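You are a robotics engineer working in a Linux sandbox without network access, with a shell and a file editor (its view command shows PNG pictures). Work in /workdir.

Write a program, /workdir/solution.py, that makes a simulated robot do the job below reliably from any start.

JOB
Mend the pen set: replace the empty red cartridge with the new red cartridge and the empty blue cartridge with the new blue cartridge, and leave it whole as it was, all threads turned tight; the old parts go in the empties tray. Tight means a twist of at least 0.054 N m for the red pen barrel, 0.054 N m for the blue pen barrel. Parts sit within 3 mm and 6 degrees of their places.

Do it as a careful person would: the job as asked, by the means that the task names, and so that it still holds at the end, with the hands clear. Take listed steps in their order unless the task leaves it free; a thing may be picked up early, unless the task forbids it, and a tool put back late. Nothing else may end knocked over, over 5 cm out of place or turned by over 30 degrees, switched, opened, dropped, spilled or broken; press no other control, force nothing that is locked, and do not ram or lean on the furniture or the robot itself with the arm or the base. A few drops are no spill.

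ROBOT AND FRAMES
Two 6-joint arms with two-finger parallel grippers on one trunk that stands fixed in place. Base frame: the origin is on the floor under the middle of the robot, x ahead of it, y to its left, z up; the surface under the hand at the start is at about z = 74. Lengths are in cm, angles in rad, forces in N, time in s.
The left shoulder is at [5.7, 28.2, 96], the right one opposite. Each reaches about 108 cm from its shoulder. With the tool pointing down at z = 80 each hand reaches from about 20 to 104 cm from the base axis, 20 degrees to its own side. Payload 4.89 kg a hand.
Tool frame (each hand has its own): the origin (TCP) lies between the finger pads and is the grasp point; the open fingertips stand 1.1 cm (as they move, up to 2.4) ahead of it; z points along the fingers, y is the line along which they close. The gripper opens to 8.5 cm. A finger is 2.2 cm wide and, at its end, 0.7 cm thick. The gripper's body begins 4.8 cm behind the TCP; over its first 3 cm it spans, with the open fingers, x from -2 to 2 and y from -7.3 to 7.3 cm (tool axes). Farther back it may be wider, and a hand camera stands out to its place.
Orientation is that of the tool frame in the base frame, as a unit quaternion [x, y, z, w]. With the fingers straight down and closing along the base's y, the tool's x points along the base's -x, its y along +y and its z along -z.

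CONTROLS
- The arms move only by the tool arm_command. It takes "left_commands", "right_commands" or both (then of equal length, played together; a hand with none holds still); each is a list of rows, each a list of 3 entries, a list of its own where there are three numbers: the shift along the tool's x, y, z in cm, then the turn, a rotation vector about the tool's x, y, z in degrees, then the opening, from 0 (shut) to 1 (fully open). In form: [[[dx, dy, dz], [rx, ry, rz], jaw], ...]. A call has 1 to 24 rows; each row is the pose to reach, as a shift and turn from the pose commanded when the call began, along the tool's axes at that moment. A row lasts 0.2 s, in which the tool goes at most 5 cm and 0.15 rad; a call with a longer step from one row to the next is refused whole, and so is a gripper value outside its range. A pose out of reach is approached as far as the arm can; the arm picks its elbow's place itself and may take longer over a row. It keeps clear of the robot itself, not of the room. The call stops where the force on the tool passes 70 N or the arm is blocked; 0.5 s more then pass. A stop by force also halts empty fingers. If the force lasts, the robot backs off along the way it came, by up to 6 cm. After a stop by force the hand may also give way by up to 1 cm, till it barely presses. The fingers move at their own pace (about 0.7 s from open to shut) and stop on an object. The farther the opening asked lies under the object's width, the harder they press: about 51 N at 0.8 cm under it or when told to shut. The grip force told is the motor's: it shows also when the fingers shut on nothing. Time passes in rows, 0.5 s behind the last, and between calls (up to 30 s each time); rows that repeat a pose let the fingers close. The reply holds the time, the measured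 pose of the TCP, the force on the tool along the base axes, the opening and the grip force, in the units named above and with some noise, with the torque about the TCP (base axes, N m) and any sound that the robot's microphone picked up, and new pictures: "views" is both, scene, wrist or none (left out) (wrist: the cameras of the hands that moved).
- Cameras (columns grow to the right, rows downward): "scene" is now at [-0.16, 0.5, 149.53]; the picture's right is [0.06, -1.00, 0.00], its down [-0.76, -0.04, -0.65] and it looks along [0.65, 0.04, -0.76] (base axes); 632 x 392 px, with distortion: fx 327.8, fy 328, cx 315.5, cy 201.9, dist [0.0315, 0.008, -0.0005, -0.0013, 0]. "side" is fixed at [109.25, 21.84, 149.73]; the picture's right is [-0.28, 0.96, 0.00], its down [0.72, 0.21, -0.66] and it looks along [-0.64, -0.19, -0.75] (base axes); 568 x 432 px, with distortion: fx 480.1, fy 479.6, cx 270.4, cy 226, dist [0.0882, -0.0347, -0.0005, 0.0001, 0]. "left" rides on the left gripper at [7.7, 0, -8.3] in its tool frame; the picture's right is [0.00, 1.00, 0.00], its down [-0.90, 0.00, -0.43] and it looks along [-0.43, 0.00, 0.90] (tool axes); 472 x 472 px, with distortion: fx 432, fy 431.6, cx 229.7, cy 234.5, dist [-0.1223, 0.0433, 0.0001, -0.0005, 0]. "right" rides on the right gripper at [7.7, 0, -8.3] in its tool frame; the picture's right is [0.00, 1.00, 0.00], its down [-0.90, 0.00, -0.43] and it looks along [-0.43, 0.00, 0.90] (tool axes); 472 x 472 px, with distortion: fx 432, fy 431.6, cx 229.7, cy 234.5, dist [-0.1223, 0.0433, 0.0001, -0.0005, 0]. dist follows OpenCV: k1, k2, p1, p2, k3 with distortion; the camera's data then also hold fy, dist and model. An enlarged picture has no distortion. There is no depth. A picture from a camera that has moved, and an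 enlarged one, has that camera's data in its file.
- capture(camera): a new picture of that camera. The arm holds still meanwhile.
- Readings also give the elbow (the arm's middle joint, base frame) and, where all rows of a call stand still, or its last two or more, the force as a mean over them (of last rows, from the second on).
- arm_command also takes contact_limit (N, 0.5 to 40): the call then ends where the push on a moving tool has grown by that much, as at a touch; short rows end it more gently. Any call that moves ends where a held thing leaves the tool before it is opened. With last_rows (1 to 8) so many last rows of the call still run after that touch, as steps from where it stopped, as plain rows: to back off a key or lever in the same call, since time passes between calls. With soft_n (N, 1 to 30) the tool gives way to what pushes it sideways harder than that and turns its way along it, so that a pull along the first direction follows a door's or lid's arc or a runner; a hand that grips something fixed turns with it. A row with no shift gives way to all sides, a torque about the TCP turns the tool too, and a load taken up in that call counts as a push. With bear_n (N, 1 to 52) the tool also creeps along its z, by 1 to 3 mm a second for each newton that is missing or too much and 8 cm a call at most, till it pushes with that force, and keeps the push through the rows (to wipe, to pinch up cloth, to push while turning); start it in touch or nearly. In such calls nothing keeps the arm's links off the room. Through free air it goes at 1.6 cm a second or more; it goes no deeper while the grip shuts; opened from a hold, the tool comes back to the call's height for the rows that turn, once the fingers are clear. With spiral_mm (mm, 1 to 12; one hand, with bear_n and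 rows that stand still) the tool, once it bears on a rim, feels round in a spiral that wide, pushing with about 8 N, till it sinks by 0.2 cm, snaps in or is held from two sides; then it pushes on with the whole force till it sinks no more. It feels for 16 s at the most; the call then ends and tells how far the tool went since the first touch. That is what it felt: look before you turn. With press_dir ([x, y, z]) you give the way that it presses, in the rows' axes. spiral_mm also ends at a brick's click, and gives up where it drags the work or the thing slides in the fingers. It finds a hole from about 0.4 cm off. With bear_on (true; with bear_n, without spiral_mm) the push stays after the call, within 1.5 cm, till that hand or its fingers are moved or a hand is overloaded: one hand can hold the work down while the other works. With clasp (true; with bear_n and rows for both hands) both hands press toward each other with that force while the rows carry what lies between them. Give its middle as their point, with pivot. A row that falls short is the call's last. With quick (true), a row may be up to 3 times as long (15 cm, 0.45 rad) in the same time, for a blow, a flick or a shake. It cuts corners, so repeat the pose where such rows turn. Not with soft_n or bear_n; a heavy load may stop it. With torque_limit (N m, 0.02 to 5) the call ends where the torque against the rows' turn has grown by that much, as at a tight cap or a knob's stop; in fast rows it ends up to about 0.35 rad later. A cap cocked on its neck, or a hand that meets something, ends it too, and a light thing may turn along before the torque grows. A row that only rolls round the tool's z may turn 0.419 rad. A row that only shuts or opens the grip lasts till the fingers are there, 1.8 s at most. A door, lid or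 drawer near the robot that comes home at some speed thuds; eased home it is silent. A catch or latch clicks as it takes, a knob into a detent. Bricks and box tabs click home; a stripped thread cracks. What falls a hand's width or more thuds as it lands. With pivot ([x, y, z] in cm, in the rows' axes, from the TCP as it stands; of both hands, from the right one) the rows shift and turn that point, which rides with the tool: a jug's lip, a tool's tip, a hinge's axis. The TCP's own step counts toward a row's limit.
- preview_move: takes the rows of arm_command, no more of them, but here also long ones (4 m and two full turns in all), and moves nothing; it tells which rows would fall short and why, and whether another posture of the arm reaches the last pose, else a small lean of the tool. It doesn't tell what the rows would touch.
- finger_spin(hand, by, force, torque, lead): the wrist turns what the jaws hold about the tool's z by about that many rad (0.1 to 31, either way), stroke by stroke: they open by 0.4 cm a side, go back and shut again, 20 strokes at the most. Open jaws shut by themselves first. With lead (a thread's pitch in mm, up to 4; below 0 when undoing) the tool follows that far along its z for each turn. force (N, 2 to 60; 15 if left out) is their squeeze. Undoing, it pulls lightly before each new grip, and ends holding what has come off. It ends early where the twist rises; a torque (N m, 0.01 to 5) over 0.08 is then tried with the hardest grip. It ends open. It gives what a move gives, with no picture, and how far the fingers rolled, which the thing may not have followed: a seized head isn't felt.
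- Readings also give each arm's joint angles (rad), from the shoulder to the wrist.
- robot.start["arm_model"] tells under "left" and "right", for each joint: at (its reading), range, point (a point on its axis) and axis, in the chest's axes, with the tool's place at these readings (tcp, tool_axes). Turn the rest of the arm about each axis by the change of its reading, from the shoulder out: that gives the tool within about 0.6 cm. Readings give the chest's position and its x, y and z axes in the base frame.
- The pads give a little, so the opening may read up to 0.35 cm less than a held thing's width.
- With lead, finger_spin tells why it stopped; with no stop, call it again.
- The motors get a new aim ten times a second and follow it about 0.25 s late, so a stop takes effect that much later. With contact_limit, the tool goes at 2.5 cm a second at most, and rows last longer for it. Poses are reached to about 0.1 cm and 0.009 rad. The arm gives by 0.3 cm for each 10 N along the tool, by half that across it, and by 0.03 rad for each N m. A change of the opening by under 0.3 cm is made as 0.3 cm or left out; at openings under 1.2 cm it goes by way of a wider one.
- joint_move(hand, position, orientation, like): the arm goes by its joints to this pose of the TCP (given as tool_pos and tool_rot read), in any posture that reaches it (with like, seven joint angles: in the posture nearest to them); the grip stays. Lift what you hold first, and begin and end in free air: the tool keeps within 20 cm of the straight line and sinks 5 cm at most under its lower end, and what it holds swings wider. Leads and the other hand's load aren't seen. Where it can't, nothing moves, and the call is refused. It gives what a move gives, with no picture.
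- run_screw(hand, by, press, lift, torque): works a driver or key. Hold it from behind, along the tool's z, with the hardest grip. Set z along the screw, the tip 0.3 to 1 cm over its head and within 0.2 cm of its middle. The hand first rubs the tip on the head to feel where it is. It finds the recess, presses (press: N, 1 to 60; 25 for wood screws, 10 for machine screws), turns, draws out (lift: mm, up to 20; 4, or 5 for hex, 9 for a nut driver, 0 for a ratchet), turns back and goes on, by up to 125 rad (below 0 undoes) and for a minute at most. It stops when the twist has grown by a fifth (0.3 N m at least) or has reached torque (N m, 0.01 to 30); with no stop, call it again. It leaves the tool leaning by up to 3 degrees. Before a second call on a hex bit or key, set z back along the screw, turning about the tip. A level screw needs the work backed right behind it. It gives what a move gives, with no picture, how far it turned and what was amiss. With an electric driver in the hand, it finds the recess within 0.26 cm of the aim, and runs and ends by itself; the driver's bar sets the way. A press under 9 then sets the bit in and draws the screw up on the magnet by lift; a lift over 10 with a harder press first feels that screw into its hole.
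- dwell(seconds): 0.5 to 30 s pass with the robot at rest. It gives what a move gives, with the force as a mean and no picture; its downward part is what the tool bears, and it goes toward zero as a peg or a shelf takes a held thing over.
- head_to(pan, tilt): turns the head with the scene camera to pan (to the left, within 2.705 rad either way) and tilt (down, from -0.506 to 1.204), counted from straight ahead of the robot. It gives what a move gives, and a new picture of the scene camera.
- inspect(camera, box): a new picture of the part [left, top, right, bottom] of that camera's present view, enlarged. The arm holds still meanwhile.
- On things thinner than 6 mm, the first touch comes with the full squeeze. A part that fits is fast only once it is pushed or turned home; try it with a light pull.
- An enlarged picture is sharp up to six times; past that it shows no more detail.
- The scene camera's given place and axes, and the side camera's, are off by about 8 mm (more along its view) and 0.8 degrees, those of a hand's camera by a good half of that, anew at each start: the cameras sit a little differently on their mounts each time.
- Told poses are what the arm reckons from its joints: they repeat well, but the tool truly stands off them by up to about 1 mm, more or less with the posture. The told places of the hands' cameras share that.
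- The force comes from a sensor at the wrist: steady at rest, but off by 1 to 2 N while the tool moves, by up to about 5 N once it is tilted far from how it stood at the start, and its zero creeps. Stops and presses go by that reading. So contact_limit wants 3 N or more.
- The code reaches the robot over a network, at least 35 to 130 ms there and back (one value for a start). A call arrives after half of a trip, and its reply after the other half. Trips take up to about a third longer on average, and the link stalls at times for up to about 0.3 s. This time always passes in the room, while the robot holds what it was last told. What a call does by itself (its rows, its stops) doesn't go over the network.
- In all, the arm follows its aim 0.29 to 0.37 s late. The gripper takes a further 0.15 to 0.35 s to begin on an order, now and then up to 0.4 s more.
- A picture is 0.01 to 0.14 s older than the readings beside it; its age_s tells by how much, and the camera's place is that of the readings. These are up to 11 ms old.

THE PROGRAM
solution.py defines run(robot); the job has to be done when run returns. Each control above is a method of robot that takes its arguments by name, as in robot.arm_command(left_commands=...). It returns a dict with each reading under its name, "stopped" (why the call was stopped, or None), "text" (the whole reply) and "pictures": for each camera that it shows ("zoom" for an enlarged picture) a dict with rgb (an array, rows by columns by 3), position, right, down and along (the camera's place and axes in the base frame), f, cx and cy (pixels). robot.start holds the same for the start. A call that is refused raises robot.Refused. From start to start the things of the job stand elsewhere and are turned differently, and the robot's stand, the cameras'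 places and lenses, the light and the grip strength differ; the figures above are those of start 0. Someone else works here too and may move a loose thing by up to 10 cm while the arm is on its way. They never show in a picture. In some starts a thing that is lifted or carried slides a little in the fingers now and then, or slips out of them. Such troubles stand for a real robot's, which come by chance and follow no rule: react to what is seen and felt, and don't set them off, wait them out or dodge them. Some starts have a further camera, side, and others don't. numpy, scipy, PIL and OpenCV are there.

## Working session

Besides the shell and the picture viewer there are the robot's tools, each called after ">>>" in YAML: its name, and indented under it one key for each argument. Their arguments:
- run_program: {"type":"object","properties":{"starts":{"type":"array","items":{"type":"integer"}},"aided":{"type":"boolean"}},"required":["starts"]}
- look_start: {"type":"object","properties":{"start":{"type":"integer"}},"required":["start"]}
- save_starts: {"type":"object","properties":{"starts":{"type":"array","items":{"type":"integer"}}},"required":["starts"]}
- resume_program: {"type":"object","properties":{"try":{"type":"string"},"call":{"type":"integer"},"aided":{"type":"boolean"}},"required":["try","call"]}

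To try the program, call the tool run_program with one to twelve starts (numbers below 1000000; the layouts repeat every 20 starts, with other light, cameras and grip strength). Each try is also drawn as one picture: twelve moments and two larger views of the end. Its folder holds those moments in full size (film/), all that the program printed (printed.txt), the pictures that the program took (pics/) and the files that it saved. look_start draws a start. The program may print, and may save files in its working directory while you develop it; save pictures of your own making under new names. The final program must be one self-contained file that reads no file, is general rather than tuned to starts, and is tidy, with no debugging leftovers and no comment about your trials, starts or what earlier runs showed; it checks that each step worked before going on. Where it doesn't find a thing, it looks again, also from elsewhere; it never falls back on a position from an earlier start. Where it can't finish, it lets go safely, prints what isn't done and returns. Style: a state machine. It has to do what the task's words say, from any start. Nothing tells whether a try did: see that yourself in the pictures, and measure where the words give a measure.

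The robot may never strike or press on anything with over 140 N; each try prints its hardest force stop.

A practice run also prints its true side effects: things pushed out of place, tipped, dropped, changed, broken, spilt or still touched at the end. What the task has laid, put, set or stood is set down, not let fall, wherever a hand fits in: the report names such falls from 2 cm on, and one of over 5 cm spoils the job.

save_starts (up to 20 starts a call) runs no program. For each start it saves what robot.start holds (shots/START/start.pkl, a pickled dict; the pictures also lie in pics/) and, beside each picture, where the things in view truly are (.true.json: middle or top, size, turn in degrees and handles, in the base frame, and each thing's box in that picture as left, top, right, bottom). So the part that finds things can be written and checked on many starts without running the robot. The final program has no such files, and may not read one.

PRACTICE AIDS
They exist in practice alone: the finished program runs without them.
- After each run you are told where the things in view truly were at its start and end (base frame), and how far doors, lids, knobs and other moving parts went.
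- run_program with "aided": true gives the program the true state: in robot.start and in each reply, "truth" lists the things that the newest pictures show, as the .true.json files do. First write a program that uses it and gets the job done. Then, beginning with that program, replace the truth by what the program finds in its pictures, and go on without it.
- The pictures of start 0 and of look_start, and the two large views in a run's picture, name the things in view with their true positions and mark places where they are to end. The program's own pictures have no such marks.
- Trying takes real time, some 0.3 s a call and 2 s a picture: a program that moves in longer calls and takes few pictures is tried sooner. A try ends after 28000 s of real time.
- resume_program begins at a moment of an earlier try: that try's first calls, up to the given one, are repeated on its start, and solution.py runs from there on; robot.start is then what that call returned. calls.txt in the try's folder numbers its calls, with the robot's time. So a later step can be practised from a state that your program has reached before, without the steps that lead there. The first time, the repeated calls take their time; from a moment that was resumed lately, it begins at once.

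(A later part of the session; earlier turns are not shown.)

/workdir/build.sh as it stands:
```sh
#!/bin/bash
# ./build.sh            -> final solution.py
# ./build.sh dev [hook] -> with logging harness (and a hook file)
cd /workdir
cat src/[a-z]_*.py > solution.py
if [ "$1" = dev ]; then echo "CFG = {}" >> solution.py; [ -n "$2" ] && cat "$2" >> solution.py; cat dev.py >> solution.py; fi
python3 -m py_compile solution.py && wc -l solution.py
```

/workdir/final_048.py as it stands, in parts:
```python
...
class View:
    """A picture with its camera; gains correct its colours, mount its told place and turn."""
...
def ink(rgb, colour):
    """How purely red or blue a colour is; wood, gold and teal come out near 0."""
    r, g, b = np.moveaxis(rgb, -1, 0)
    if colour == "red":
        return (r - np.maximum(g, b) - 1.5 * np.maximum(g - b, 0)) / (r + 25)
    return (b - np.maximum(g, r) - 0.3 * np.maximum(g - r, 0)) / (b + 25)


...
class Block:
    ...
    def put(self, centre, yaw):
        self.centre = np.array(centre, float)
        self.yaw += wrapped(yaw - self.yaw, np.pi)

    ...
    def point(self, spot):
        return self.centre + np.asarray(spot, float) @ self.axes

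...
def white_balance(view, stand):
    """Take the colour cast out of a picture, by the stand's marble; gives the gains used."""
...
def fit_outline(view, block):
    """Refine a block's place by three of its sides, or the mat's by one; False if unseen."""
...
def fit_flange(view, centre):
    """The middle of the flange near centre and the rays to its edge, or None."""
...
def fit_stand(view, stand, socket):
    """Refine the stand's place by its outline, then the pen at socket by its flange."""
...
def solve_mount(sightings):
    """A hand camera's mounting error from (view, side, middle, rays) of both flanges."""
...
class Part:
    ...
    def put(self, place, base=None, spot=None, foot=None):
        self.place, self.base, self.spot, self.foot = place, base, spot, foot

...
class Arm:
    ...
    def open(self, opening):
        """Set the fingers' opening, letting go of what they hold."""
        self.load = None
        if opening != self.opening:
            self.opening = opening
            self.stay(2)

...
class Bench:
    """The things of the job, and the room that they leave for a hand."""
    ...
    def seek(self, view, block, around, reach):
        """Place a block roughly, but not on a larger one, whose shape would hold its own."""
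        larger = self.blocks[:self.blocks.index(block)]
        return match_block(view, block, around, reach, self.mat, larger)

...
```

>>> resume_program:
  try: "053_start6088"
  call: 417
  aided: true

```text
start 6088: the program ran to its end; ended at 879 s after 61 calls; force stops 0; side effects: none; picture: runs/054_start6088/film.png
truly, at the start (base frame, cm): pen stand middle [68.8, 11.1, 77.3], turned -90.0 degrees; red nib section middle [68.8, 15.3, 79.3], turned -90.0 degrees; red cartridge middle [62.7, -16.6, 77.1], turned -89.0 degrees; red pen barrel middle [68.8, 15.3, 84.2], turned -90.0 degrees; blue nib section middle [68.8, 6.9, 79.3], turned -90.0 degrees; blue cartridge middle [67.0, -8.5, 77.1], turned -89.0 degrees; blue pen barrel middle [68.8, 6.9, 84.2], turned -90.0 degrees; empties tray top [56.7, 6.7, 75.2], turned -166.0 degrees; black cartridge middle [62.6, -12.6, 77.1], turned -89.0 degrees; green cartridge middle [62.6, -8.6, 77.1], turned -89.0 degrees; cartridge holder middle [64.8, -12.5, 75.6], turned -89.0 degrees; barrel rest middle [69.8, 28.0, 76.2], turned -89.0 degrees; empties tray middle [56.7, 6.7, 76.0], turned -166.0 degrees; mounting board middle [65.0, -58.0, 90.1], turned -90.0 degrees; teal work mat middle [63.6, 8.0, 74.4], turned -89.0 degrees
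truly, at the end (base frame, cm): pen stand middle [69.1, 11.1, 77.3], turned -91.0 degrees; red nib section middle [69.1, 15.3, 79.3], turned -91.0 degrees; red cartridge middle [69.1, 15.3, 82.0], turned -52.0 degrees; red pen barrel middle [69.1, 15.3, 84.2], turned 174.0 degrees; blue nib section middle [69.0, 6.9, 79.3], turned -91.0 degrees; blue cartridge middle [69.0, 6.9, 81.9], turned -84.0 degrees; blue pen barrel middle [69.0, 6.9, 84.3], turned 62.0 degrees; empty red cartridge middle [54.5, 7.1, 75.6], turned 15.0 degrees; empty blue cartridge middle [57.9, 6.2, 75.6], turned -166.0 degrees; empties tray top [56.8, 6.7, 75.2], turned -166.0 degrees; teal work mat middle [63.7, 8.0, 74.4], turned -89.0 degrees; empties tray middle [56.8, 6.7, 76.0], turned -166.0 degrees; green cartridge middle [62.6, -8.7, 77.1], turned -88.0 degrees; tester pen leaflet middle [90.3, 12.9, 87.3], turned -89.0 degrees; black cartridge middle [62.7, -12.6, 77.1], turned -88.0 degrees; cartridge holder middle [64.9, -12.6, 75.6], turned -88.0 degrees
red barrel top [(np.float64(0.07), np.float64(2.8)), (np.float64(0.07), np.float64(5.0)), (np.float64(0.07), np.float64(7.0))]
blue barrel top [(np.float64(0.07), np.float64(2.6)), (np.float64(0.07), np.float64(4.8)), (np.float64(0.07), np.float64(6.7))]
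red barrel undo [-0.07, -0.05, -0.04, -0.13, -0.09, -0.11, -0.11, -0.08, -0.1, -0.04, -0.06, -0.07, -0.06, -0.08, -0.05, -0.04]
blue barrel undo [-0.07, -0.11, -0.01, -0.1, -0.08, -0.1, -0.09, -0.09, -0.08, -0.08, -0.07, -0.05, -0.05, -0.06, -0.04, -0.03]
```

```bash
cd /workdir && ./build.sh && cmp solution.py final_048.py && echo restored
```

```text
1728 solution.py
restored
```

```bash
cd /workdir && cmp solution.py final_048.py && echo "final file in place" && tail -4 solution.py && awk 'length>100' solution.py | wc -l && diff final_047.py solution.py | grep '^>' | cut -c3-
```

```text
final file in place


def run(robot):
    Job(robot).run()
0
MARBLE = (1.05, 1.0, 0.915)     # the stand's red, green and blue, in a picture without a cast
    """A picture with its camera; gains correct its colours, mount its told place and turn."""
    def __init__(self, picture, gains=1.0, mount=None):
        self.image = picture["rgb"]
        self.rebalance(gains)
        self.remount(np.zeros(6) if mount is None else mount)

    def rebalance(self, gains):
        self.image = np.minimum(self.image * gains, 255).astype(np.float32)
    mask = (teal(np.nan_to_num(view.sample(at_height(grid, MAT_TOP)))) > 0.2) & (grid[..., 0] < 110)
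    """Place a block roughly: where its shape, sides included, has its tint and is ringed by mat."""
    step, middle = 0.5, (block.top + MAT_TOP) / 2
    rgb = view.sample(at_height(grid, middle))
    body = np.nan_to_num((1 - teal(rgb)) * (0.4 + 0.6 * tint), nan=0.5).astype(np.float32)
    slant = (around - view.position[:2]) / (view.position[2] - middle)
    sides = slant * min(block.top - middle, 0.85)
        inside, rim, beyond = (shape.covers(cells - sides, gap) | shape.covers(cells + sides, gap)
                               for gap in (0.0, 0.5, 2.0))
                           for image, kernel in ((body, inside), (ground, beyond & ~rim)))
def white_balance(view, stand):
    """Take the colour cast out of a picture, by the stand's marble; gives the gains used."""
    spots = square_grid(np.zeros(2), 3.5, 0.25) * (2, 1)
    colour = np.nanmedian(view.sample(at_height(stand.point(spots), STAND_TOP)), (0, 1)) + 1
    gains = np.clip(np.nan_to_num(MARBLE * (colour[1] / colour), nan=1.0), 0.8, 1.25)
    view.rebalance(gains)
    return gains


        self.gains, self.mount = 1.0, None
        return View(picture, self.gains, self.mount)
        picture = self.robot.inspect(camera=self.name, box=box)["pictures"]["zoom"]
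        return View(picture, self.gains, self.mount)
    def seek(self, view, block, around, reach):
        """Place a block roughly, but not on a larger one, whose shape would hold its own."""
        larger = self.blocks[:self.blocks.index(block)]
        return match_block(view, block, around, reach, self.mat, larger)

    def seek_all_over(self, view, block):
        return self.seek(view, block, self.mat.centre, self.mat.length / 2)
    CONFIRM = auto()
        self.head_gains = 1.0
        self.unconfirmed = list(self.bench.blocks[1:])
            Step.SURVEY: self.survey, Step.CALIBRATE: self.calibrate, Step.CONFIRM: self.confirm,
            Step.UNSCREW: self.unscrew, Step.PARK: self.park, Step.PULL: self.pull,
            Step.DISCARD: self.discard, Step.TAKE: self.take, Step.INSERT: self.insert,
            Step.PRESS: self.press, Step.MOUNT: self.mount, Step.TIGHTEN: self.tighten,
            Step.RECOVER: self.recover, Step.SET_DOWN: self.set_down}
        if self.unconfirmed:
            return Step.CONFIRM, self.unconfirmed[0]
        yield View(self.robot.capture(camera="scene")["pictures"]["scene"], self.head_gains)
            yield View(self.robot.head_to(pan=pan, tilt=tilt)["pictures"]["scene"], self.head_gains)
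            if find_mat(view, mat) and find_stand(view, bench.stand, mat):
                self.head_gains = self.head_gains * white_balance(view, bench.stand)
                if all(bench.seek_all_over(view, block) for block in bench.blocks[1:]):
                    self.surveyed = True
                    return
        """Measure a hand camera's cast, and how it sits by the pens' flanges from all round."""
            if not sightings:
                if not bench.seek(view, stand, stand.centre, 13.0):
                    self.surveyed = False
                    raise Setback("the pen stand is not below the hand")
                arm.gains = arm.gains * white_balance(view, stand)
            for block in (bench.mat, *bench.blocks[1:]):
    def confirm(self, block):
        """See from close by that a block stands where it showed to the head."""
        self.locate(self.use(self.best_arm(block.centre)), block)
        self.unconfirmed.remove(block)

                bench.seek(self.hover(arm, expected, arm.aim.yaw, 15.0), block, block.centre, 13.0)
                any(bench.seek_all_over(view, block) for view in self.head_views())
```

>>> run_program:
  starts: [7100,7106,7107,7109,7110,7111,7112,7113,7114,7115,7116,7118]
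  aided: false

```text
start 7100: the program ran to its end; ended at 647 s after 337 calls; force stops 0; side effects: none; picture: runs/055_start7100/film.png
truly, at the start (base frame, cm): pen stand middle [60.7, 5.0, 77.3], turned -93.0 degrees; red nib section middle [60.9, 9.2, 79.3], turned -93.0 degrees; red cartridge middle [61.3, -17.0, 77.1], turned -91.0 degrees; red pen barrel middle [60.9, 9.2, 84.2], turned -93.0 degrees; blue nib section middle [60.5, 0.8, 79.3], turned -93.0 degrees; blue cartridge middle [65.8, -9.1, 77.1], turned -91.0 degrees; blue pen barrel middle [60.5, 0.8, 84.2], turned -93.0 degrees; empties tray top [59.6, 27.5, 75.2], turned -91.0 degrees; black cartridge middle [61.4, -13.0, 77.1], turned -91.0 degrees; green cartridge middle [61.4, -9.0, 77.1], turned -91.0 degrees; cartridge holder middle [63.6, -13.0, 75.6], turned -91.0 degrees; empties tray middle [59.6, 27.5, 76.0], turned -91.0 degrees; barrel rest middle [69.6, 27.4, 76.2], turned -91.0 degrees; teal work mat middle [62.8, 7.5, 74.4], turned -91.0 degrees; tester pen leaflet middle [89.7, 8.3, 87.3], turned -89.0 degrees
truly, at the end (base frame, cm): pen stand middle [61.0, 5.1, 77.3], turned -93.0 degrees; red nib section middle [61.3, 9.3, 79.3], turned -93.0 degrees; red cartridge middle [61.3, 9.3, 82.0], turned -81.0 degrees; red pen barrel middle [61.3, 9.3, 84.2], turned 149.0 degrees; blue nib section middle [60.8, 0.9, 79.3], turned -93.0 degrees; blue cartridge middle [60.8, 0.9, 82.0], turned -88.0 degrees; blue pen barrel middle [60.8, 0.9, 84.2], turned 155.0 degrees; empties tray top [59.7, 27.5, 75.2], turned -91.0 degrees; mounting board middle [65.0, -63.0, 90.1], turned -90.0 degrees; empties tray middle [59.7, 27.5, 76.0], turned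 -91.0 degrees
The red barrel is screwed tight with 0.15 N m.
The blue barrel is screwed tight with 0.16 N m.
Both pens are mended.

start 7106: the program ran to its end; ended at 654 s after 338 calls; force stops 0; side effects: none; picture: runs/055_start7106/film.png
truly, at the start (base frame, cm): pen stand middle [65.8, 4.5, 77.3], turned -110.0 degrees; red nib section middle [67.3, 8.5, 79.3], turned -110.0 degrees; red cartridge middle [66.0, -22.0, 77.1], turned -92.0 degrees; red pen barrel middle [67.3, 8.5, 84.2], turned -110.0 degrees; blue nib section middle [64.4, 0.6, 79.3], turned -110.0 degrees; blue cartridge middle [70.6, -14.2, 77.1], turned -92.0 degrees; blue pen barrel middle [64.4, 0.6, 84.2], turned -110.0 degrees; empties tray top [65.2, 22.5, 75.2], turned -92.0 degrees; black cartridge middle [66.1, -18.0, 77.1], turned -92.0 degrees; cartridge holder middle [68.3, -18.1, 75.6], turned -92.0 degrees; green cartridge middle [66.2, -14.0, 77.1], turned -92.0 degrees; empties tray middle [65.2, 22.5, 76.0], turned -92.0 degrees; barrel rest middle [75.2, 22.2, 76.2], turned -92.0 degrees; mounting board middle [70.0, -68.0, 90.1], turned -90.0 degrees; glue tin middle [90.0, -68.0, 90.9], turned 180.0 degrees
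truly, at the end (base frame, cm): pen stand middle [66.2, 4.5, 77.3], turned -110.0 degrees; red nib section middle [67.7, 8.5, 79.3], turned -110.0 degrees; red cartridge middle [67.7, 8.5, 81.9], turned -90.0 degrees; red pen barrel middle [67.7, 8.5, 84.2], turned 135.0 degrees; blue nib section middle [64.8, 0.6, 79.3], turned -110.0 degrees; blue cartridge middle [64.8, 0.6, 81.9], turned -90.0 degrees; blue pen barrel middle [64.8, 0.6, 84.2], turned 138.0 degrees; empties tray top [65.3, 22.5, 75.2], turned -92.0 degrees; mounting board middle [70.0, -68.0, 90.1], turned -90.0 degrees
The red barrel is screwed tight with 0.17 N m.
The blue barrel is screwed tight with 0.19 N m.
Both pens are mended.

start 7107: the program ran to its end; ended at 651 s after 333 calls; force stops 0; side effects: none; picture: runs/055_start7107/film.png
truly, at the start (base frame, cm): pen stand middle [71.9, 0.6, 77.3], turned -92.0 degrees; red nib section middle [72.0, 4.8, 79.3], turned -92.0 degrees; red cartridge middle [66.9, -21.1, 77.1], turned -89.0 degrees; red pen barrel middle [72.0, 4.8, 84.2], turned -92.0 degrees; blue nib section middle [71.7, -3.6, 79.3], turned -92.0 degrees; blue cartridge middle [71.2, -13.0, 77.1], turned -89.0 degrees; blue pen barrel middle [71.7, -3.6, 84.2], turned -92.0 degrees; empties tray top [63.9, 23.4, 75.2], turned -89.0 degrees; empties tray middle [63.9, 23.4, 76.0], turned -89.0 degrees; black cartridge middle [66.8, -17.1, 77.1], turned -89.0 degrees; green cartridge middle [66.8, -13.1, 77.1], turned -89.0 degrees; teal work mat middle [67.7, 3.4, 74.4], turned -89.0 degrees; barrel rest middle [73.9, 23.5, 76.2], turned -89.0 degrees; cartridge holder middle [69.0, -17.0, 75.6], turned -89.0 degrees
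truly, at the end (base frame, cm): pen stand middle [72.1, 0.6, 77.3], turned -92.0 degrees; red nib section middle [72.2, 4.8, 79.3], turned -92.0 degrees; red cartridge middle [72.2, 4.8, 82.0], turned -87.0 degrees; red pen barrel middle [72.2, 4.8, 84.2], turned 155.0 degrees; blue nib section middle [71.9, -3.6, 79.3], turned -92.0 degrees; blue cartridge middle [71.9, -3.6, 82.0], turned -89.0 degrees; blue pen barrel middle [71.9, -3.6, 84.2], turned 154.0 degrees; empties tray top [64.0, 23.4, 75.2], turned -89.0 degrees; mounting board middle [70.0, -63.0, 90.1], turned -90.0 degrees
The red barrel is screwed tight with 0.17 N m.
The blue barrel is screwed tight with 0.17 N m.
Both pens are mended.

start 7109: the program ran to its end; ended at 702 s after 344 calls; force stops 0; side effects: none; picture: runs/055_start7109/film.png
truly, at the start (base frame, cm): pen stand middle [70.4, -3.1, 77.3], turned -144.0 degrees; red nib section middle [73.8, -0.6, 79.3], turned -144.0 degrees; red cartridge middle [70.5, -24.5, 77.1], turned -92.0 degrees; red pen barrel middle [73.8, -0.6, 84.2], turned -144.0 degrees; blue nib section middle [67.0, -5.6, 79.3], turned -144.0 degrees; blue cartridge middle [75.2, -16.6, 77.1], turned -92.0 degrees; blue pen barrel middle [67.0, -5.6, 84.2], turned -144.0 degrees; empties tray top [69.4, 20.1, 75.2], turned -92.0 degrees; black cartridge middle [70.7, -20.5, 77.1], turned -92.0 degrees; green cartridge middle [70.8, -16.5, 77.1], turned -92.0 degrees; cartridge holder middle [72.9, -20.5, 75.6], turned -92.0 degrees; empties tray middle [69.4, 20.1, 76.0], turned -92.0 degrees; teal work mat middle [72.4, 0.0, 74.4], turned -92.0 degrees
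truly, at the end (base frame, cm): pen stand middle [70.7, -2.9, 77.3], turned -144.0 degrees; red nib section middle [74.1, -0.4, 79.3], turned -144.0 degrees; red cartridge middle [74.1, -0.4, 82.0], turned -91.0 degrees; red pen barrel middle [74.1, -0.4, 84.2], turned 104.0 degrees; blue nib section middle [67.3, -5.4, 79.3], turned -144.0 degrees; blue cartridge middle [67.3, -5.4, 82.0], turned -91.0 degrees; blue pen barrel middle [67.3, -5.4, 84.2], turned 105.0 degrees; empties tray top [69.5, 20.1, 75.2], turned -92.0 degrees
The red barrel is screwed tight with 0.18 N m.
The blue barrel is screwed tight with 0.19 N m.
Both pens are mended.

start 7110: the program ran to its end; ended at 697 s after 380 calls; force stops 0; side effects: none; picture: runs/055_start7110/film.png
truly, at the start (base frame, cm): pen stand middle [66.2, -13.1, 77.3], turned -102.0 degrees; red nib section middle [67.1, -9.0, 79.3], turned -102.0 degrees; red cartridge middle [61.1, -38.2, 77.1], turned -91.0 degrees; red pen barrel middle [67.1, -9.0, 84.2], turned -102.0 degrees; blue nib section middle [65.3, -17.2, 79.3], turned -102.0 degrees; blue cartridge middle [65.7, -30.3, 77.1], turned -91.0 degrees; blue pen barrel middle [65.3, -17.2, 84.2], turned -102.0 degrees; empties tray top [59.8, 6.4, 75.2], turned -91.0 degrees; empties tray middle [59.8, 6.4, 76.0], turned -91.0 degrees; barrel rest middle [69.8, 6.1, 76.2], turned -91.0 degrees; black cartridge middle [61.2, -34.2, 77.1], turned -91.0 degrees; green cartridge middle [61.3, -30.2, 77.1], turned -91.0 degrees; cartridge holder middle [63.4, -34.2, 75.6], turned -91.0 degrees; teal work mat middle [62.9, -13.7, 74.4], turned -91.0 degrees; mounting board middle [65.0, -78.0, 90.1], turned -90.0 degrees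; tester pen leaflet middle [90.2, -8.0, 87.3], turned -93.0 degrees
truly, at the end (base frame, cm): pen stand middle [66.7, -13.2, 77.3], turned -102.0 degrees; red nib section middle [67.6, -9.1, 79.3], turned -102.0 degrees; red cartridge middle [67.6, -9.1, 81.9], turned -121.0 degrees; red pen barrel middle [67.6, -9.1, 84.2], turned 144.0 degrees; blue nib section middle [65.8, -17.3, 79.3], turned -102.0 degrees; blue cartridge middle [65.8, -17.3, 82.0], turned -93.0 degrees; blue pen barrel middle [65.8, -17.3, 84.2], turned 145.0 degrees; empty red cartridge middle [59.4, 2.2, 75.6], turned 90.0 degrees; empty blue cartridge middle [60.1, 8.2, 75.6], turned -90.0 degrees; empties tray top [60.0, 6.3, 75.2], turned -91.0 degrees; black cartridge middle [61.4, -34.2, 77.1], turned -92.0 degrees; green cartridge middle [61.5, -30.2, 77.1], turned -92.0 degrees; cartridge holder middle [63.6, -34.3, 75.6], turned -92.0 degrees
DISCARD (empty red cartridge): the empty red cartridge slipped from the fingers
The red barrel is screwed tight with 0.16 N m.
The blue barrel is screwed tight with 0.16 N m.
Both pens are mended.

start 7111: the program ran to its end; ended at 659 s after 342 calls; force stops 0; side effects: none; picture: runs/055_start7111/film.png
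truly, at the start (base frame, cm): pen stand middle [63.8, 8.6, 77.3], turned -79.0 degrees; red nib section middle [63.0, 12.7, 79.3], turned -79.0 degrees; red cartridge middle [65.7, -18.4, 77.1], turned -90.0 degrees; red pen barrel middle [63.0, 12.7, 84.2], turned -79.0 degrees; blue nib section middle [64.6, 4.5, 79.3], turned -79.0 degrees; blue cartridge middle [70.1, -10.4, 77.1], turned -90.0 degrees; blue pen barrel middle [64.6, 4.5, 84.2], turned -79.0 degrees; empties tray top [63.5, 26.1, 75.2], turned -90.0 degrees; empties tray middle [63.5, 26.1, 76.0], turned -90.0 degrees; black cartridge middle [65.7, -14.4, 77.1], turned -90.0 degrees; green cartridge middle [65.7, -10.4, 77.1], turned -90.0 degrees; barrel rest middle [73.5, 26.1, 76.2], turned -90.0 degrees; cartridge holder middle [67.9, -14.4, 75.6], turned -90.0 degrees; teal work mat middle [66.9, 6.1, 74.4], turned -90.0 degrees; mounting board middle [70.0, -58.0, 90.1], turned -90.0 degrees
truly, at the end (base frame, cm): pen stand middle [64.0, 8.6, 77.3], turned -80.0 degrees; red nib section middle [63.2, 12.8, 79.3], turned -80.0 degrees; red cartridge middle [63.2, 12.8, 82.0], turned -84.0 degrees; red pen barrel middle [63.2, 12.8, 84.2], turned 168.0 degrees; blue nib section middle [64.7, 4.5, 79.3], turned -80.0 degrees; blue cartridge middle [64.7, 4.5, 81.9], turned -85.0 degrees; blue pen barrel middle [64.7, 4.5, 84.2], turned 162.0 degrees; empties tray top [63.5, 26.1, 75.2], turned -90.0 degrees; mounting board middle [70.0, -58.0, 90.1], turned -90.0 degrees; empties tray middle [63.5, 26.1, 76.0], turned -90.0 degrees
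The red barrel is screwed tight with 0.18 N m.
The blue barrel is screwed tight with 0.16 N m.
Both pens are mended.

start 7112: the program ran to its end; ended at 842 s after 439 calls; force stops 0; side effects: none; picture: runs/055_start7112/film.png
truly, at the start (base frame, cm): pen stand middle [77.6, -8.2, 77.3], turned -93.0 degrees; red nib section middle [77.8, -4.0, 79.3], turned -93.0 degrees; red cartridge middle [71.8, -30.8, 77.1], turned -89.0 degrees; red pen barrel middle [77.8, -4.0, 84.2], turned -93.0 degrees; blue nib section middle [77.4, -12.4, 79.3], turned -93.0 degrees; blue cartridge middle [76.0, -22.7, 77.1], turned -89.0 degrees; blue pen barrel middle [77.4, -12.4, 84.2], turned -93.0 degrees; empties tray top [68.4, 13.7, 75.2], turned -89.0 degrees; empties tray middle [68.4, 13.7, 76.0], turned -89.0 degrees; black cartridge middle [71.7, -26.8, 77.1], turned -89.0 degrees; green cartridge middle [71.6, -22.8, 77.1], turned -89.0 degrees; cartridge holder middle [73.9, -26.7, 75.6], turned -89.0 degrees; barrel rest middle [78.4, 13.9, 76.2], turned -89.0 degrees; teal work mat middle [72.4, -6.2, 74.4], turned -89.0 degrees
truly, at the end (base frame, cm): pen stand middle [77.9, -8.8, 77.3], turned -93.0 degrees; red nib section middle [78.1, -4.6, 79.3], turned -93.0 degrees; red cartridge middle [78.1, -4.6, 81.9], turned -90.0 degrees; red pen barrel middle [78.1, -4.6, 84.2], turned 148.0 degrees; blue nib section middle [77.6, -13.0, 79.3], turned -93.0 degrees; blue cartridge middle [77.6, -12.9, 81.9], turned -88.0 degrees; blue pen barrel middle [77.6, -13.0, 84.2], turned 151.0 degrees; empty blue cartridge middle [69.5, 13.6, 75.6], turned -178.0 degrees; empties tray top [68.5, 13.7, 75.2], turned -89.0 degrees
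The red barrel is screwed tight with 0.19 N m.
DISCARD (empty blue cartridge): the empty blue cartridge slipped from the fingers
MOUNT (blue barrel): the blue barrel did not go into its place
The blue barrel is screwed tight with 0.15 N m.
Both pens are mended.

start 7113: the program ran to its end; ended at 714 s after 363 calls; force stops 0; side effects: none; picture: runs/055_start7113/film.png
truly, at the start (base frame, cm): pen stand middle [64.1, -4.9, 77.3], turned -71.0 degrees; red nib section middle [62.7, -0.9, 79.3], turned -71.0 degrees; red cartridge middle [62.6, -32.5, 77.1], turned -88.0 degrees; red pen barrel middle [62.7, -0.9, 84.2], turned -71.0 degrees; blue nib section middle [65.4, -8.9, 79.3], turned -71.0 degrees; blue cartridge middle [66.7, -24.4, 77.1], turned -88.0 degrees; blue pen barrel middle [65.4, -8.9, 84.2], turned -71.0 degrees; empties tray top [59.0, 11.9, 75.2], turned -88.0 degrees; empties tray middle [59.0, 11.9, 76.0], turned -88.0 degrees; barrel rest middle [69.0, 12.2, 76.2], turned -88.0 degrees; black cartridge middle [62.5, -28.5, 77.1], turned -88.0 degrees; green cartridge middle [62.3, -24.5, 77.1], turned -88.0 degrees; cartridge holder middle [64.7, -28.5, 75.6], turned -88.0 degrees; teal work mat middle [63.1, -8.0, 74.4], turned -88.0 degrees
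truly, at the end (base frame, cm): pen stand middle [64.3, -4.9, 77.3], turned -71.0 degrees; red nib section middle [63.0, -0.9, 79.3], turned -71.0 degrees; red cartridge middle [63.0, -0.9, 82.0], turned -87.0 degrees; red pen barrel middle [63.0, -0.9, 84.2], turned 176.0 degrees; blue nib section middle [65.7, -8.8, 79.3], turned -71.0 degrees; blue cartridge middle [65.7, -8.8, 82.0], turned -88.0 degrees; blue pen barrel middle [65.7, -8.8, 84.2], turned 177.0 degrees; empty blue cartridge middle [59.5, 11.2, 75.6], turned -92.0 degrees; empties tray top [59.1, 11.9, 75.2], turned -88.0 degrees; black cartridge middle [62.6, -28.4, 77.1], turned -88.0 degrees; green cartridge middle [62.5, -24.4, 77.1], turned -88.0 degrees; cartridge holder middle [64.8, -28.3, 75.6], turned -88.0 degrees
The red barrel is screwed tight with 0.23 N m.
The blue barrel is screwed tight with 0.17 N m.
Both pens are mended.

start 7114: the program ran to its end; ended at 689 s after 351 calls; force stops 0; side effects: none; picture: runs/055_start7114/film.png
truly, at the start (base frame, cm): pen stand middle [66.8, -4.1, 77.3], turned -79.0 degrees; red nib section middle [66.0, 0.0, 79.3], turned -79.0 degrees; red cartridge middle [62.0, -26.5, 77.1], turned -89.0 degrees; red pen barrel middle [66.0, 0.0, 84.2], turned -79.0 degrees; blue nib section middle [67.6, -8.3, 79.3], turned -79.0 degrees; blue cartridge middle [66.3, -18.5, 77.1], turned -89.0 degrees; blue pen barrel middle [67.6, -8.3, 84.2], turned -79.0 degrees; empties tray top [52.7, -5.8, 75.2], turned -91.0 degrees; barrel rest middle [69.1, 18.1, 76.2], turned -89.0 degrees; mounting board middle [65.0, -68.0, 90.1], turned -90.0 degrees; teal work mat middle [62.9, -2.0, 74.4], turned -89.0 degrees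; black cartridge middle [62.0, -22.5, 77.1], turned -89.0 degrees; cartridge holder middle [64.2, -22.5, 75.6], turned -89.0 degrees; empties tray middle [52.7, -5.8, 76.0], turned -91.0 degrees; green cartridge middle [61.9, -18.5, 77.1], turned -89.0 degrees; tester pen leaflet middle [89.6, -6.9, 87.3], turned -92.0 degrees
truly, at the end (base frame, cm): pen stand middle [67.0, -4.1, 77.3], turned -79.0 degrees; red nib section middle [66.2, 0.0, 79.3], turned -79.0 degrees; red cartridge middle [66.2, 0.0, 82.0], turned -56.0 degrees; red pen barrel middle [66.2, 0.0, 84.2], turned 162.0 degrees; blue nib section middle [67.9, -8.2, 79.3], turned -79.0 degrees; blue cartridge middle [67.9, -8.2, 82.0], turned -48.0 degrees; blue pen barrel middle [67.9, -8.2, 84.2], turned 168.0 degrees; empty blue cartridge middle [54.3, -1.6, 75.6], turned 84.0 degrees; empties tray top [52.8, -5.8, 75.2], turned -91.0 degrees; mounting board middle [65.0, -68.0, 90.1], turned -90.0 degrees; black cartridge middle [62.3, -22.5, 77.1], turned -88.0 degrees
The red barrel is screwed tight with 0.20 N m.
The blue barrel is screwed tight with 0.14 N m.
Both pens are mended.

start 7115: the program ran to its end; ended at 657 s after 342 calls; force stops 0; side effects: none; picture: runs/055_start7115/film.png
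truly, at the start (base frame, cm): pen stand middle [64.0, 7.6, 77.3], turned -115.0 degrees; red nib section middle [65.8, 11.4, 79.3], turned -115.0 degrees; red cartridge middle [66.7, -16.3, 77.1], turned -90.0 degrees; red pen barrel middle [65.8, 11.4, 84.2], turned -115.0 degrees; blue nib section middle [62.3, 3.8, 79.3], turned -115.0 degrees; blue cartridge middle [71.2, -8.3, 77.1], turned -90.0 degrees; blue pen barrel middle [62.3, 3.8, 84.2], turned -115.0 degrees; empties tray top [64.8, 28.2, 75.2], turned -90.0 degrees; empties tray middle [64.8, 28.2, 76.0], turned -90.0 degrees; black cartridge middle [66.8, -12.3, 77.1], turned -90.0 degrees; barrel rest middle [74.8, 28.1, 76.2], turned -90.0 degrees; green cartridge middle [66.8, -8.3, 77.1], turned -90.0 degrees; cartridge holder middle [69.0, -12.3, 75.6], turned -90.0 degrees; teal work mat middle [68.1, 8.2, 74.4], turned -90.0 degrees
truly, at the end (base frame, cm): pen stand middle [64.3, 7.7, 77.3], turned -116.0 degrees; red nib section middle [66.1, 11.5, 79.3], turned -116.0 degrees; red cartridge middle [66.1, 11.5, 81.9], turned -90.0 degrees; red pen barrel middle [66.1, 11.5, 84.2], turned 133.0 degrees; blue nib section middle [62.5, 3.9, 79.3], turned -116.0 degrees; blue cartridge middle [62.5, 3.9, 81.9], turned -90.0 degrees; blue pen barrel middle [62.5, 3.9, 84.2], turned 132.0 degrees; empties tray top [64.8, 28.2, 75.2], turned -90.0 degrees; mounting board middle [70.0, -63.0, 90.1], turned -90.0 degrees; empties tray middle [64.8, 28.2, 76.0], turned -90.0 degrees
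The red barrel is screwed tight with 0.18 N m.
The blue barrel is screwed tight with 0.18 N m.
Both pens are mended.

start 7116: the program ran to its end; ended at 659 s after 337 calls; force stops 0; side effects: none; picture: runs/055_start7116/film.png
truly, at the start (base frame, cm): pen stand middle [66.9, -11.5, 77.3], turned -97.0 degrees; red nib section middle [67.4, -7.3, 79.3], turned -97.0 degrees; red cartridge middle [62.4, -33.0, 77.1], turned -90.0 degrees; red pen barrel middle [67.4, -7.3, 84.2], turned -97.0 degrees; blue nib section middle [66.3, -15.6, 79.3], turned -97.0 degrees; blue cartridge middle [66.8, -25.0, 77.1], turned -90.0 degrees; blue pen barrel middle [66.3, -15.6, 84.2], turned -97.0 degrees; empties tray top [60.1, 11.5, 75.2], turned -90.0 degrees; black cartridge middle [62.4, -29.0, 77.1], turned -90.0 degrees; cartridge holder middle [64.6, -29.0, 75.6], turned -90.0 degrees; green cartridge middle [62.4, -25.0, 77.1], turned -90.0 degrees; empties tray middle [60.1, 11.5, 76.0], turned -90.0 degrees; barrel rest middle [70.1, 11.5, 76.2], turned -90.0 degrees; teal work mat middle [63.6, -8.5, 74.4], turned -90.0 degrees; mounting board middle [65.0, -78.0, 90.1], turned -90.0 degrees
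truly, at the end (base frame, cm): pen stand middle [67.2, -11.6, 77.3], turned -97.0 degrees; red nib section middle [67.7, -7.4, 79.3], turned -97.0 degrees; red cartridge middle [67.7, -7.4, 82.0], turned -89.0 degrees; red pen barrel middle [67.7, -7.4, 84.2], turned 151.0 degrees; blue nib section middle [66.6, -15.8, 79.3], turned -97.0 degrees; blue cartridge middle [66.6, -15.8, 81.9], turned -89.0 degrees; blue pen barrel middle [66.6, -15.8, 84.2], turned 140.0 degrees; empty red cartridge middle [59.5, 10.9, 75.6], turned -91.0 degrees; empty blue cartridge middle [60.6, 13.9, 75.6], turned -87.0 degrees; empties tray top [60.2, 11.5, 75.2], turned -90.0 degrees; black cartridge middle [62.6, -29.1, 77.1], turned -89.0 degrees; green cartridge middle [62.5, -25.0, 77.1], turned -89.0 degrees; cartridge holder middle [64.8, -29.1, 75.6], turned -89.0 degrees
The red barrel is screwed tight with 0.16 N m.
The blue barrel is screwed tight with 0.20 N m.
Both pens are mended.

start 7118: the program ran to its end; ended at 691 s after 346 calls; force stops 0; side effects: none; picture: runs/055_start7118/film.png
truly, at the start (base frame, cm): pen stand middle [64.3, -4.8, 77.3], turned -63.0 degrees; red nib section middle [62.4, -1.0, 79.3], turned -63.0 degrees; red cartridge middle [62.3, -32.3, 77.1], turned -91.0 degrees; red pen barrel middle [62.4, -1.0, 84.2], turned -63.0 degrees; blue nib section middle [66.2, -8.6, 79.3], turned -63.0 degrees; blue cartridge middle [66.8, -24.3, 77.1], turned -91.0 degrees; blue pen barrel middle [66.2, -8.6, 84.2], turned -63.0 degrees; empties tray top [60.5, 12.3, 75.2], turned -91.0 degrees; black cartridge middle [62.4, -28.3, 77.1], turned -91.0 degrees; green cartridge middle [62.4, -24.3, 77.1], turned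 -91.0 degrees; cartridge holder middle [64.6, -28.3, 75.6], turned -91.0 degrees; empties tray middle [60.5, 12.3, 76.0], turned -91.0 degrees; barrel rest middle [70.5, 12.1, 76.2], turned -91.0 degrees; teal work mat middle [63.8, -7.8, 74.4], turned -91.0 degrees
truly, at the end (base frame, cm): pen stand middle [64.5, -5.0, 77.3], turned -64.0 degrees; red nib section middle [62.7, -1.2, 79.3], turned -64.0 degrees; red cartridge middle [62.7, -1.2, 82.0], turned -118.0 degrees; red pen barrel middle [62.7, -1.2, 84.2], turned 176.0 degrees; blue nib section middle [66.4, -8.7, 79.3], turned -64.0 degrees; blue cartridge middle [66.4, -8.7, 81.9], turned -84.0 degrees; blue pen barrel middle [66.4, -8.7, 84.2], turned 179.0 degrees; empties tray top [60.6, 12.2, 75.2], turned -91.0 degrees; black cartridge middle [62.3, -28.3, 77.1], turned -91.0 degrees; green cartridge middle [62.4, -24.3, 77.1], turned -91.0 degrees; cartridge holder middle [64.5, -28.4, 75.6], turned -91.0 degrees
The red barrel is screwed tight with 0.16 N m.
The blue barrel is screwed tight with 0.16 N m.
Both pens are mended.
```

```bash
cd /workdir && python3 trays.py 'runs/055*' /tmp/trays055.png && cat > t_held.py <<'EOF'
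import sys, glob, json, numpy as np
from PIL import Image, ImageDraw
import final_048 as m
rows = []
for run in ('runs/053_start6039', 'runs/055_start7112'):
    tiles = []
    for f in sorted(glob.glob(run + '/pics/*_left.png') + glob.glob(run + '/pics/*_right.png')):
        im = Image.open(f).convert('RGB'); x = np.array(im).astype(np.float32)[330:400, 215:245]
        if max(np.median(m.ink(x, c)) for c in ('red', 'blue')) > 0.15:
            t = im.crop((150, 230, 310, 472)).resize((200, 302)); d = ImageDraw.Draw(t); d.text((2, 2), run[-4:] + ' ' + f.split('/')[-1], fill=(255, 255, 0))
            d.line([(100, 0), (100, 302)], fill=(0, 255, 0)); d.line([(0, 50), (200, 50)], fill=(0, 255, 0)); tiles.append(np.array(t))
    rows.append(np.hstack((tiles + [0 * tiles[0]] * 7)[:7]))
Image.fromarray(np.vstack(rows)).save('/tmp/held.png')
EOF
python3 t_held.py; grep -l "did not go into its place" runs/0{28,41,44,46,47,53,55}_*/printed.txt
```

```text
runs/028_start2004/printed.txt
runs/053_start6039/printed.txt
runs/055_start7112/printed.txt
```

View /tmp/trays055.png

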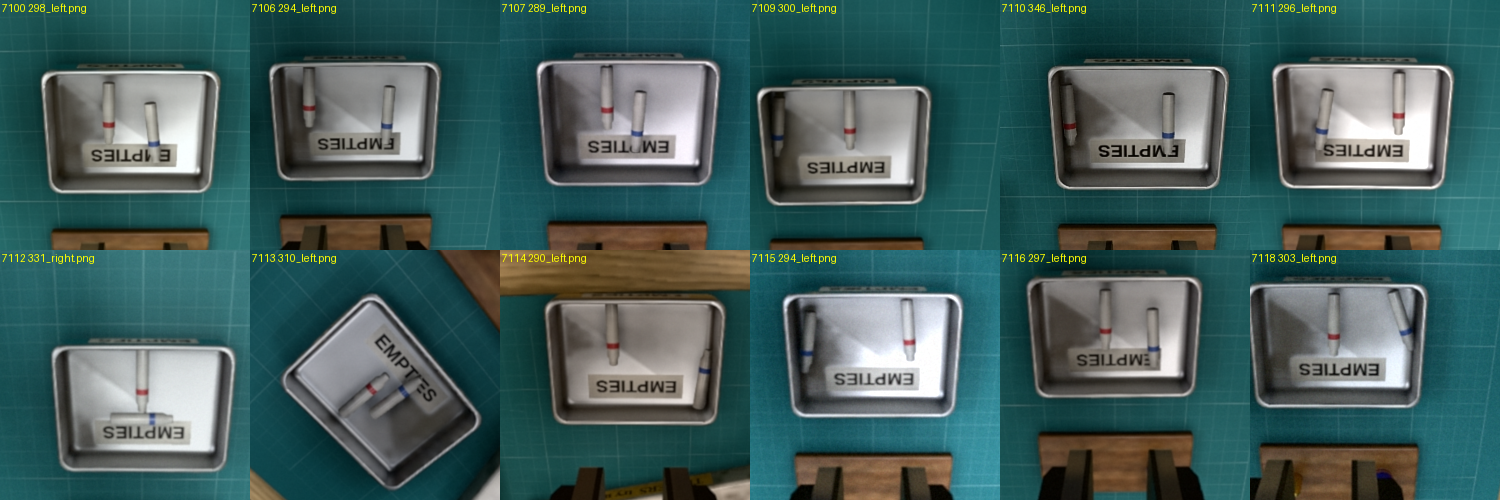

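View /tmp/held.png

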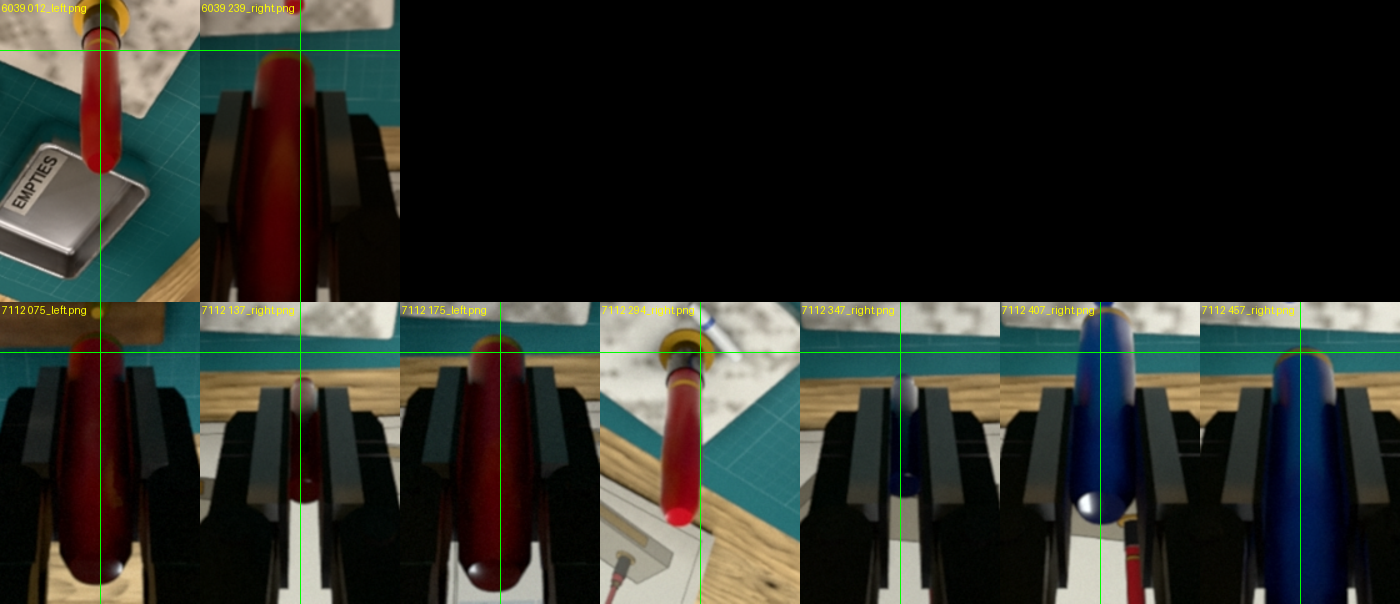

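```bash
cd /workdir && python3 - <<'EOF'
import numpy as np, json
from PIL import Image, ImageDraw
import final_048 as m
A = 'runs/053_start6039/pics/'
tiles = []
for n in ('075', '181', '315', '413'):
    t = Image.open(A + n + '_left.png').convert('RGB').crop((170, 230, 330, 472)).resize((320, 484)); d = ImageDraw.Draw(t); d.text((2, 2), n, fill=(255, 255, 0))
    d.line([(160, 0), (160, 484)], fill=(0, 255, 0)); d.line([(0, 94), (320, 94)], fill=(0, 255, 0)); tiles.append(np.array(t))
Image.fromarray(np.hstack(tiles)).save('/tmp/held.png')

# the pen's measured place with and without white balance, by the program's own calibration
import glob
def load(f):
    p = json.load(open(f[:-4] + '.json')); p['rgb'] = np.array(Image.open(f).convert('RGB')); return p
def calibrate(cam, balance):
    b = m.Bench(); b.mat.put((73.4, -10.9), np.radians(-91)); st = b.stand; st.centre, st.yaw = np.array([75.1, -8.3]), np.radians(94)
    gains, sightings = 1.0, []
    for f in sorted(glob.glob(A + f'*_{cam}.png'))[1:5]:
        v = m.View(load(f), gains)
        if not sightings:
            b.seek(v, st, st.centre, 13.0)
            if balance: gains = m.white_balance(v, st)
        m.fit_outline(v, st)
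        for side in (1, -1):
            fl = m.fit_flange(v, st.point((side * 4.2, 0.0)))
            if fl is not None: sightings.append((v, side, *fl))
    return st, gains, *m.solve_mount(sightings)
for cam, n in (('left', '181'), ('right', '239')):
    for balance in (0, 1):
        st, gains, mount, err = calibrate(cam, balance); st.centre = np.array([75.3, -8.35])
        ok = m.fit_stand(m.View(load(A + f'{n}_{cam}.png'), gains, mount), st, np.array([4.2, 0]))
        print(cam, 'balanced' if balance else 'raw', np.round(gains, 2), round(err, 3), ok, st.point((4.2, 0)).round(3))
EOF
sed -n 143,160p runs/053_start6039/calls.txt | tr '\n' ';'
```

```text
left raw 1.0 0.009 True [75.031 -4.184]
left balanced [0.94 1.   1.05] 0.007 True [75.032 -4.185]
right raw 1.0 0.011 True [74.917 -4.208]
right balanced [0.96 1.   1.03] 0.011 True [74.916 -4.207]
143 286.9 s arm_command;144 288.5 s arm_command;145 290.2 s arm_command;146 291.6 s arm_command;147 292.5 s arm_command;148 294.3 s arm_command;149 294.3 s capture;150 295.3 s arm_command;151 297.7 s arm_command;152 299.8 s arm_command;153 317.1 s arm_command;154 329.4 s arm_command;155 331.6 s arm_command;156 332.7 s arm_command;157 334.5 s arm_command;158 335.8 s arm_command;159 341.4 s arm_command;160 344.2 s arm_command;
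```

View /tmp/held.png

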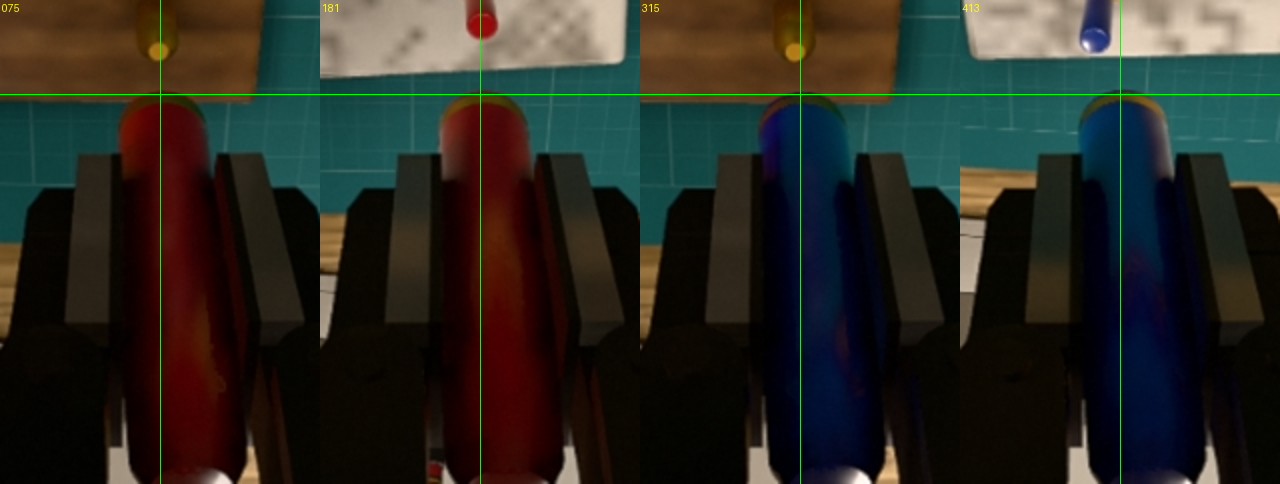

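```bash
cd /workdir && cmp solution.py runs/055_start7100/solution.py && cmp solution.py runs/053_start5212/solution.py && echo "solution.py is the file that ran in the last 24 tries"
```

```text
solution.py is the file that ran in the last 24 tries
```

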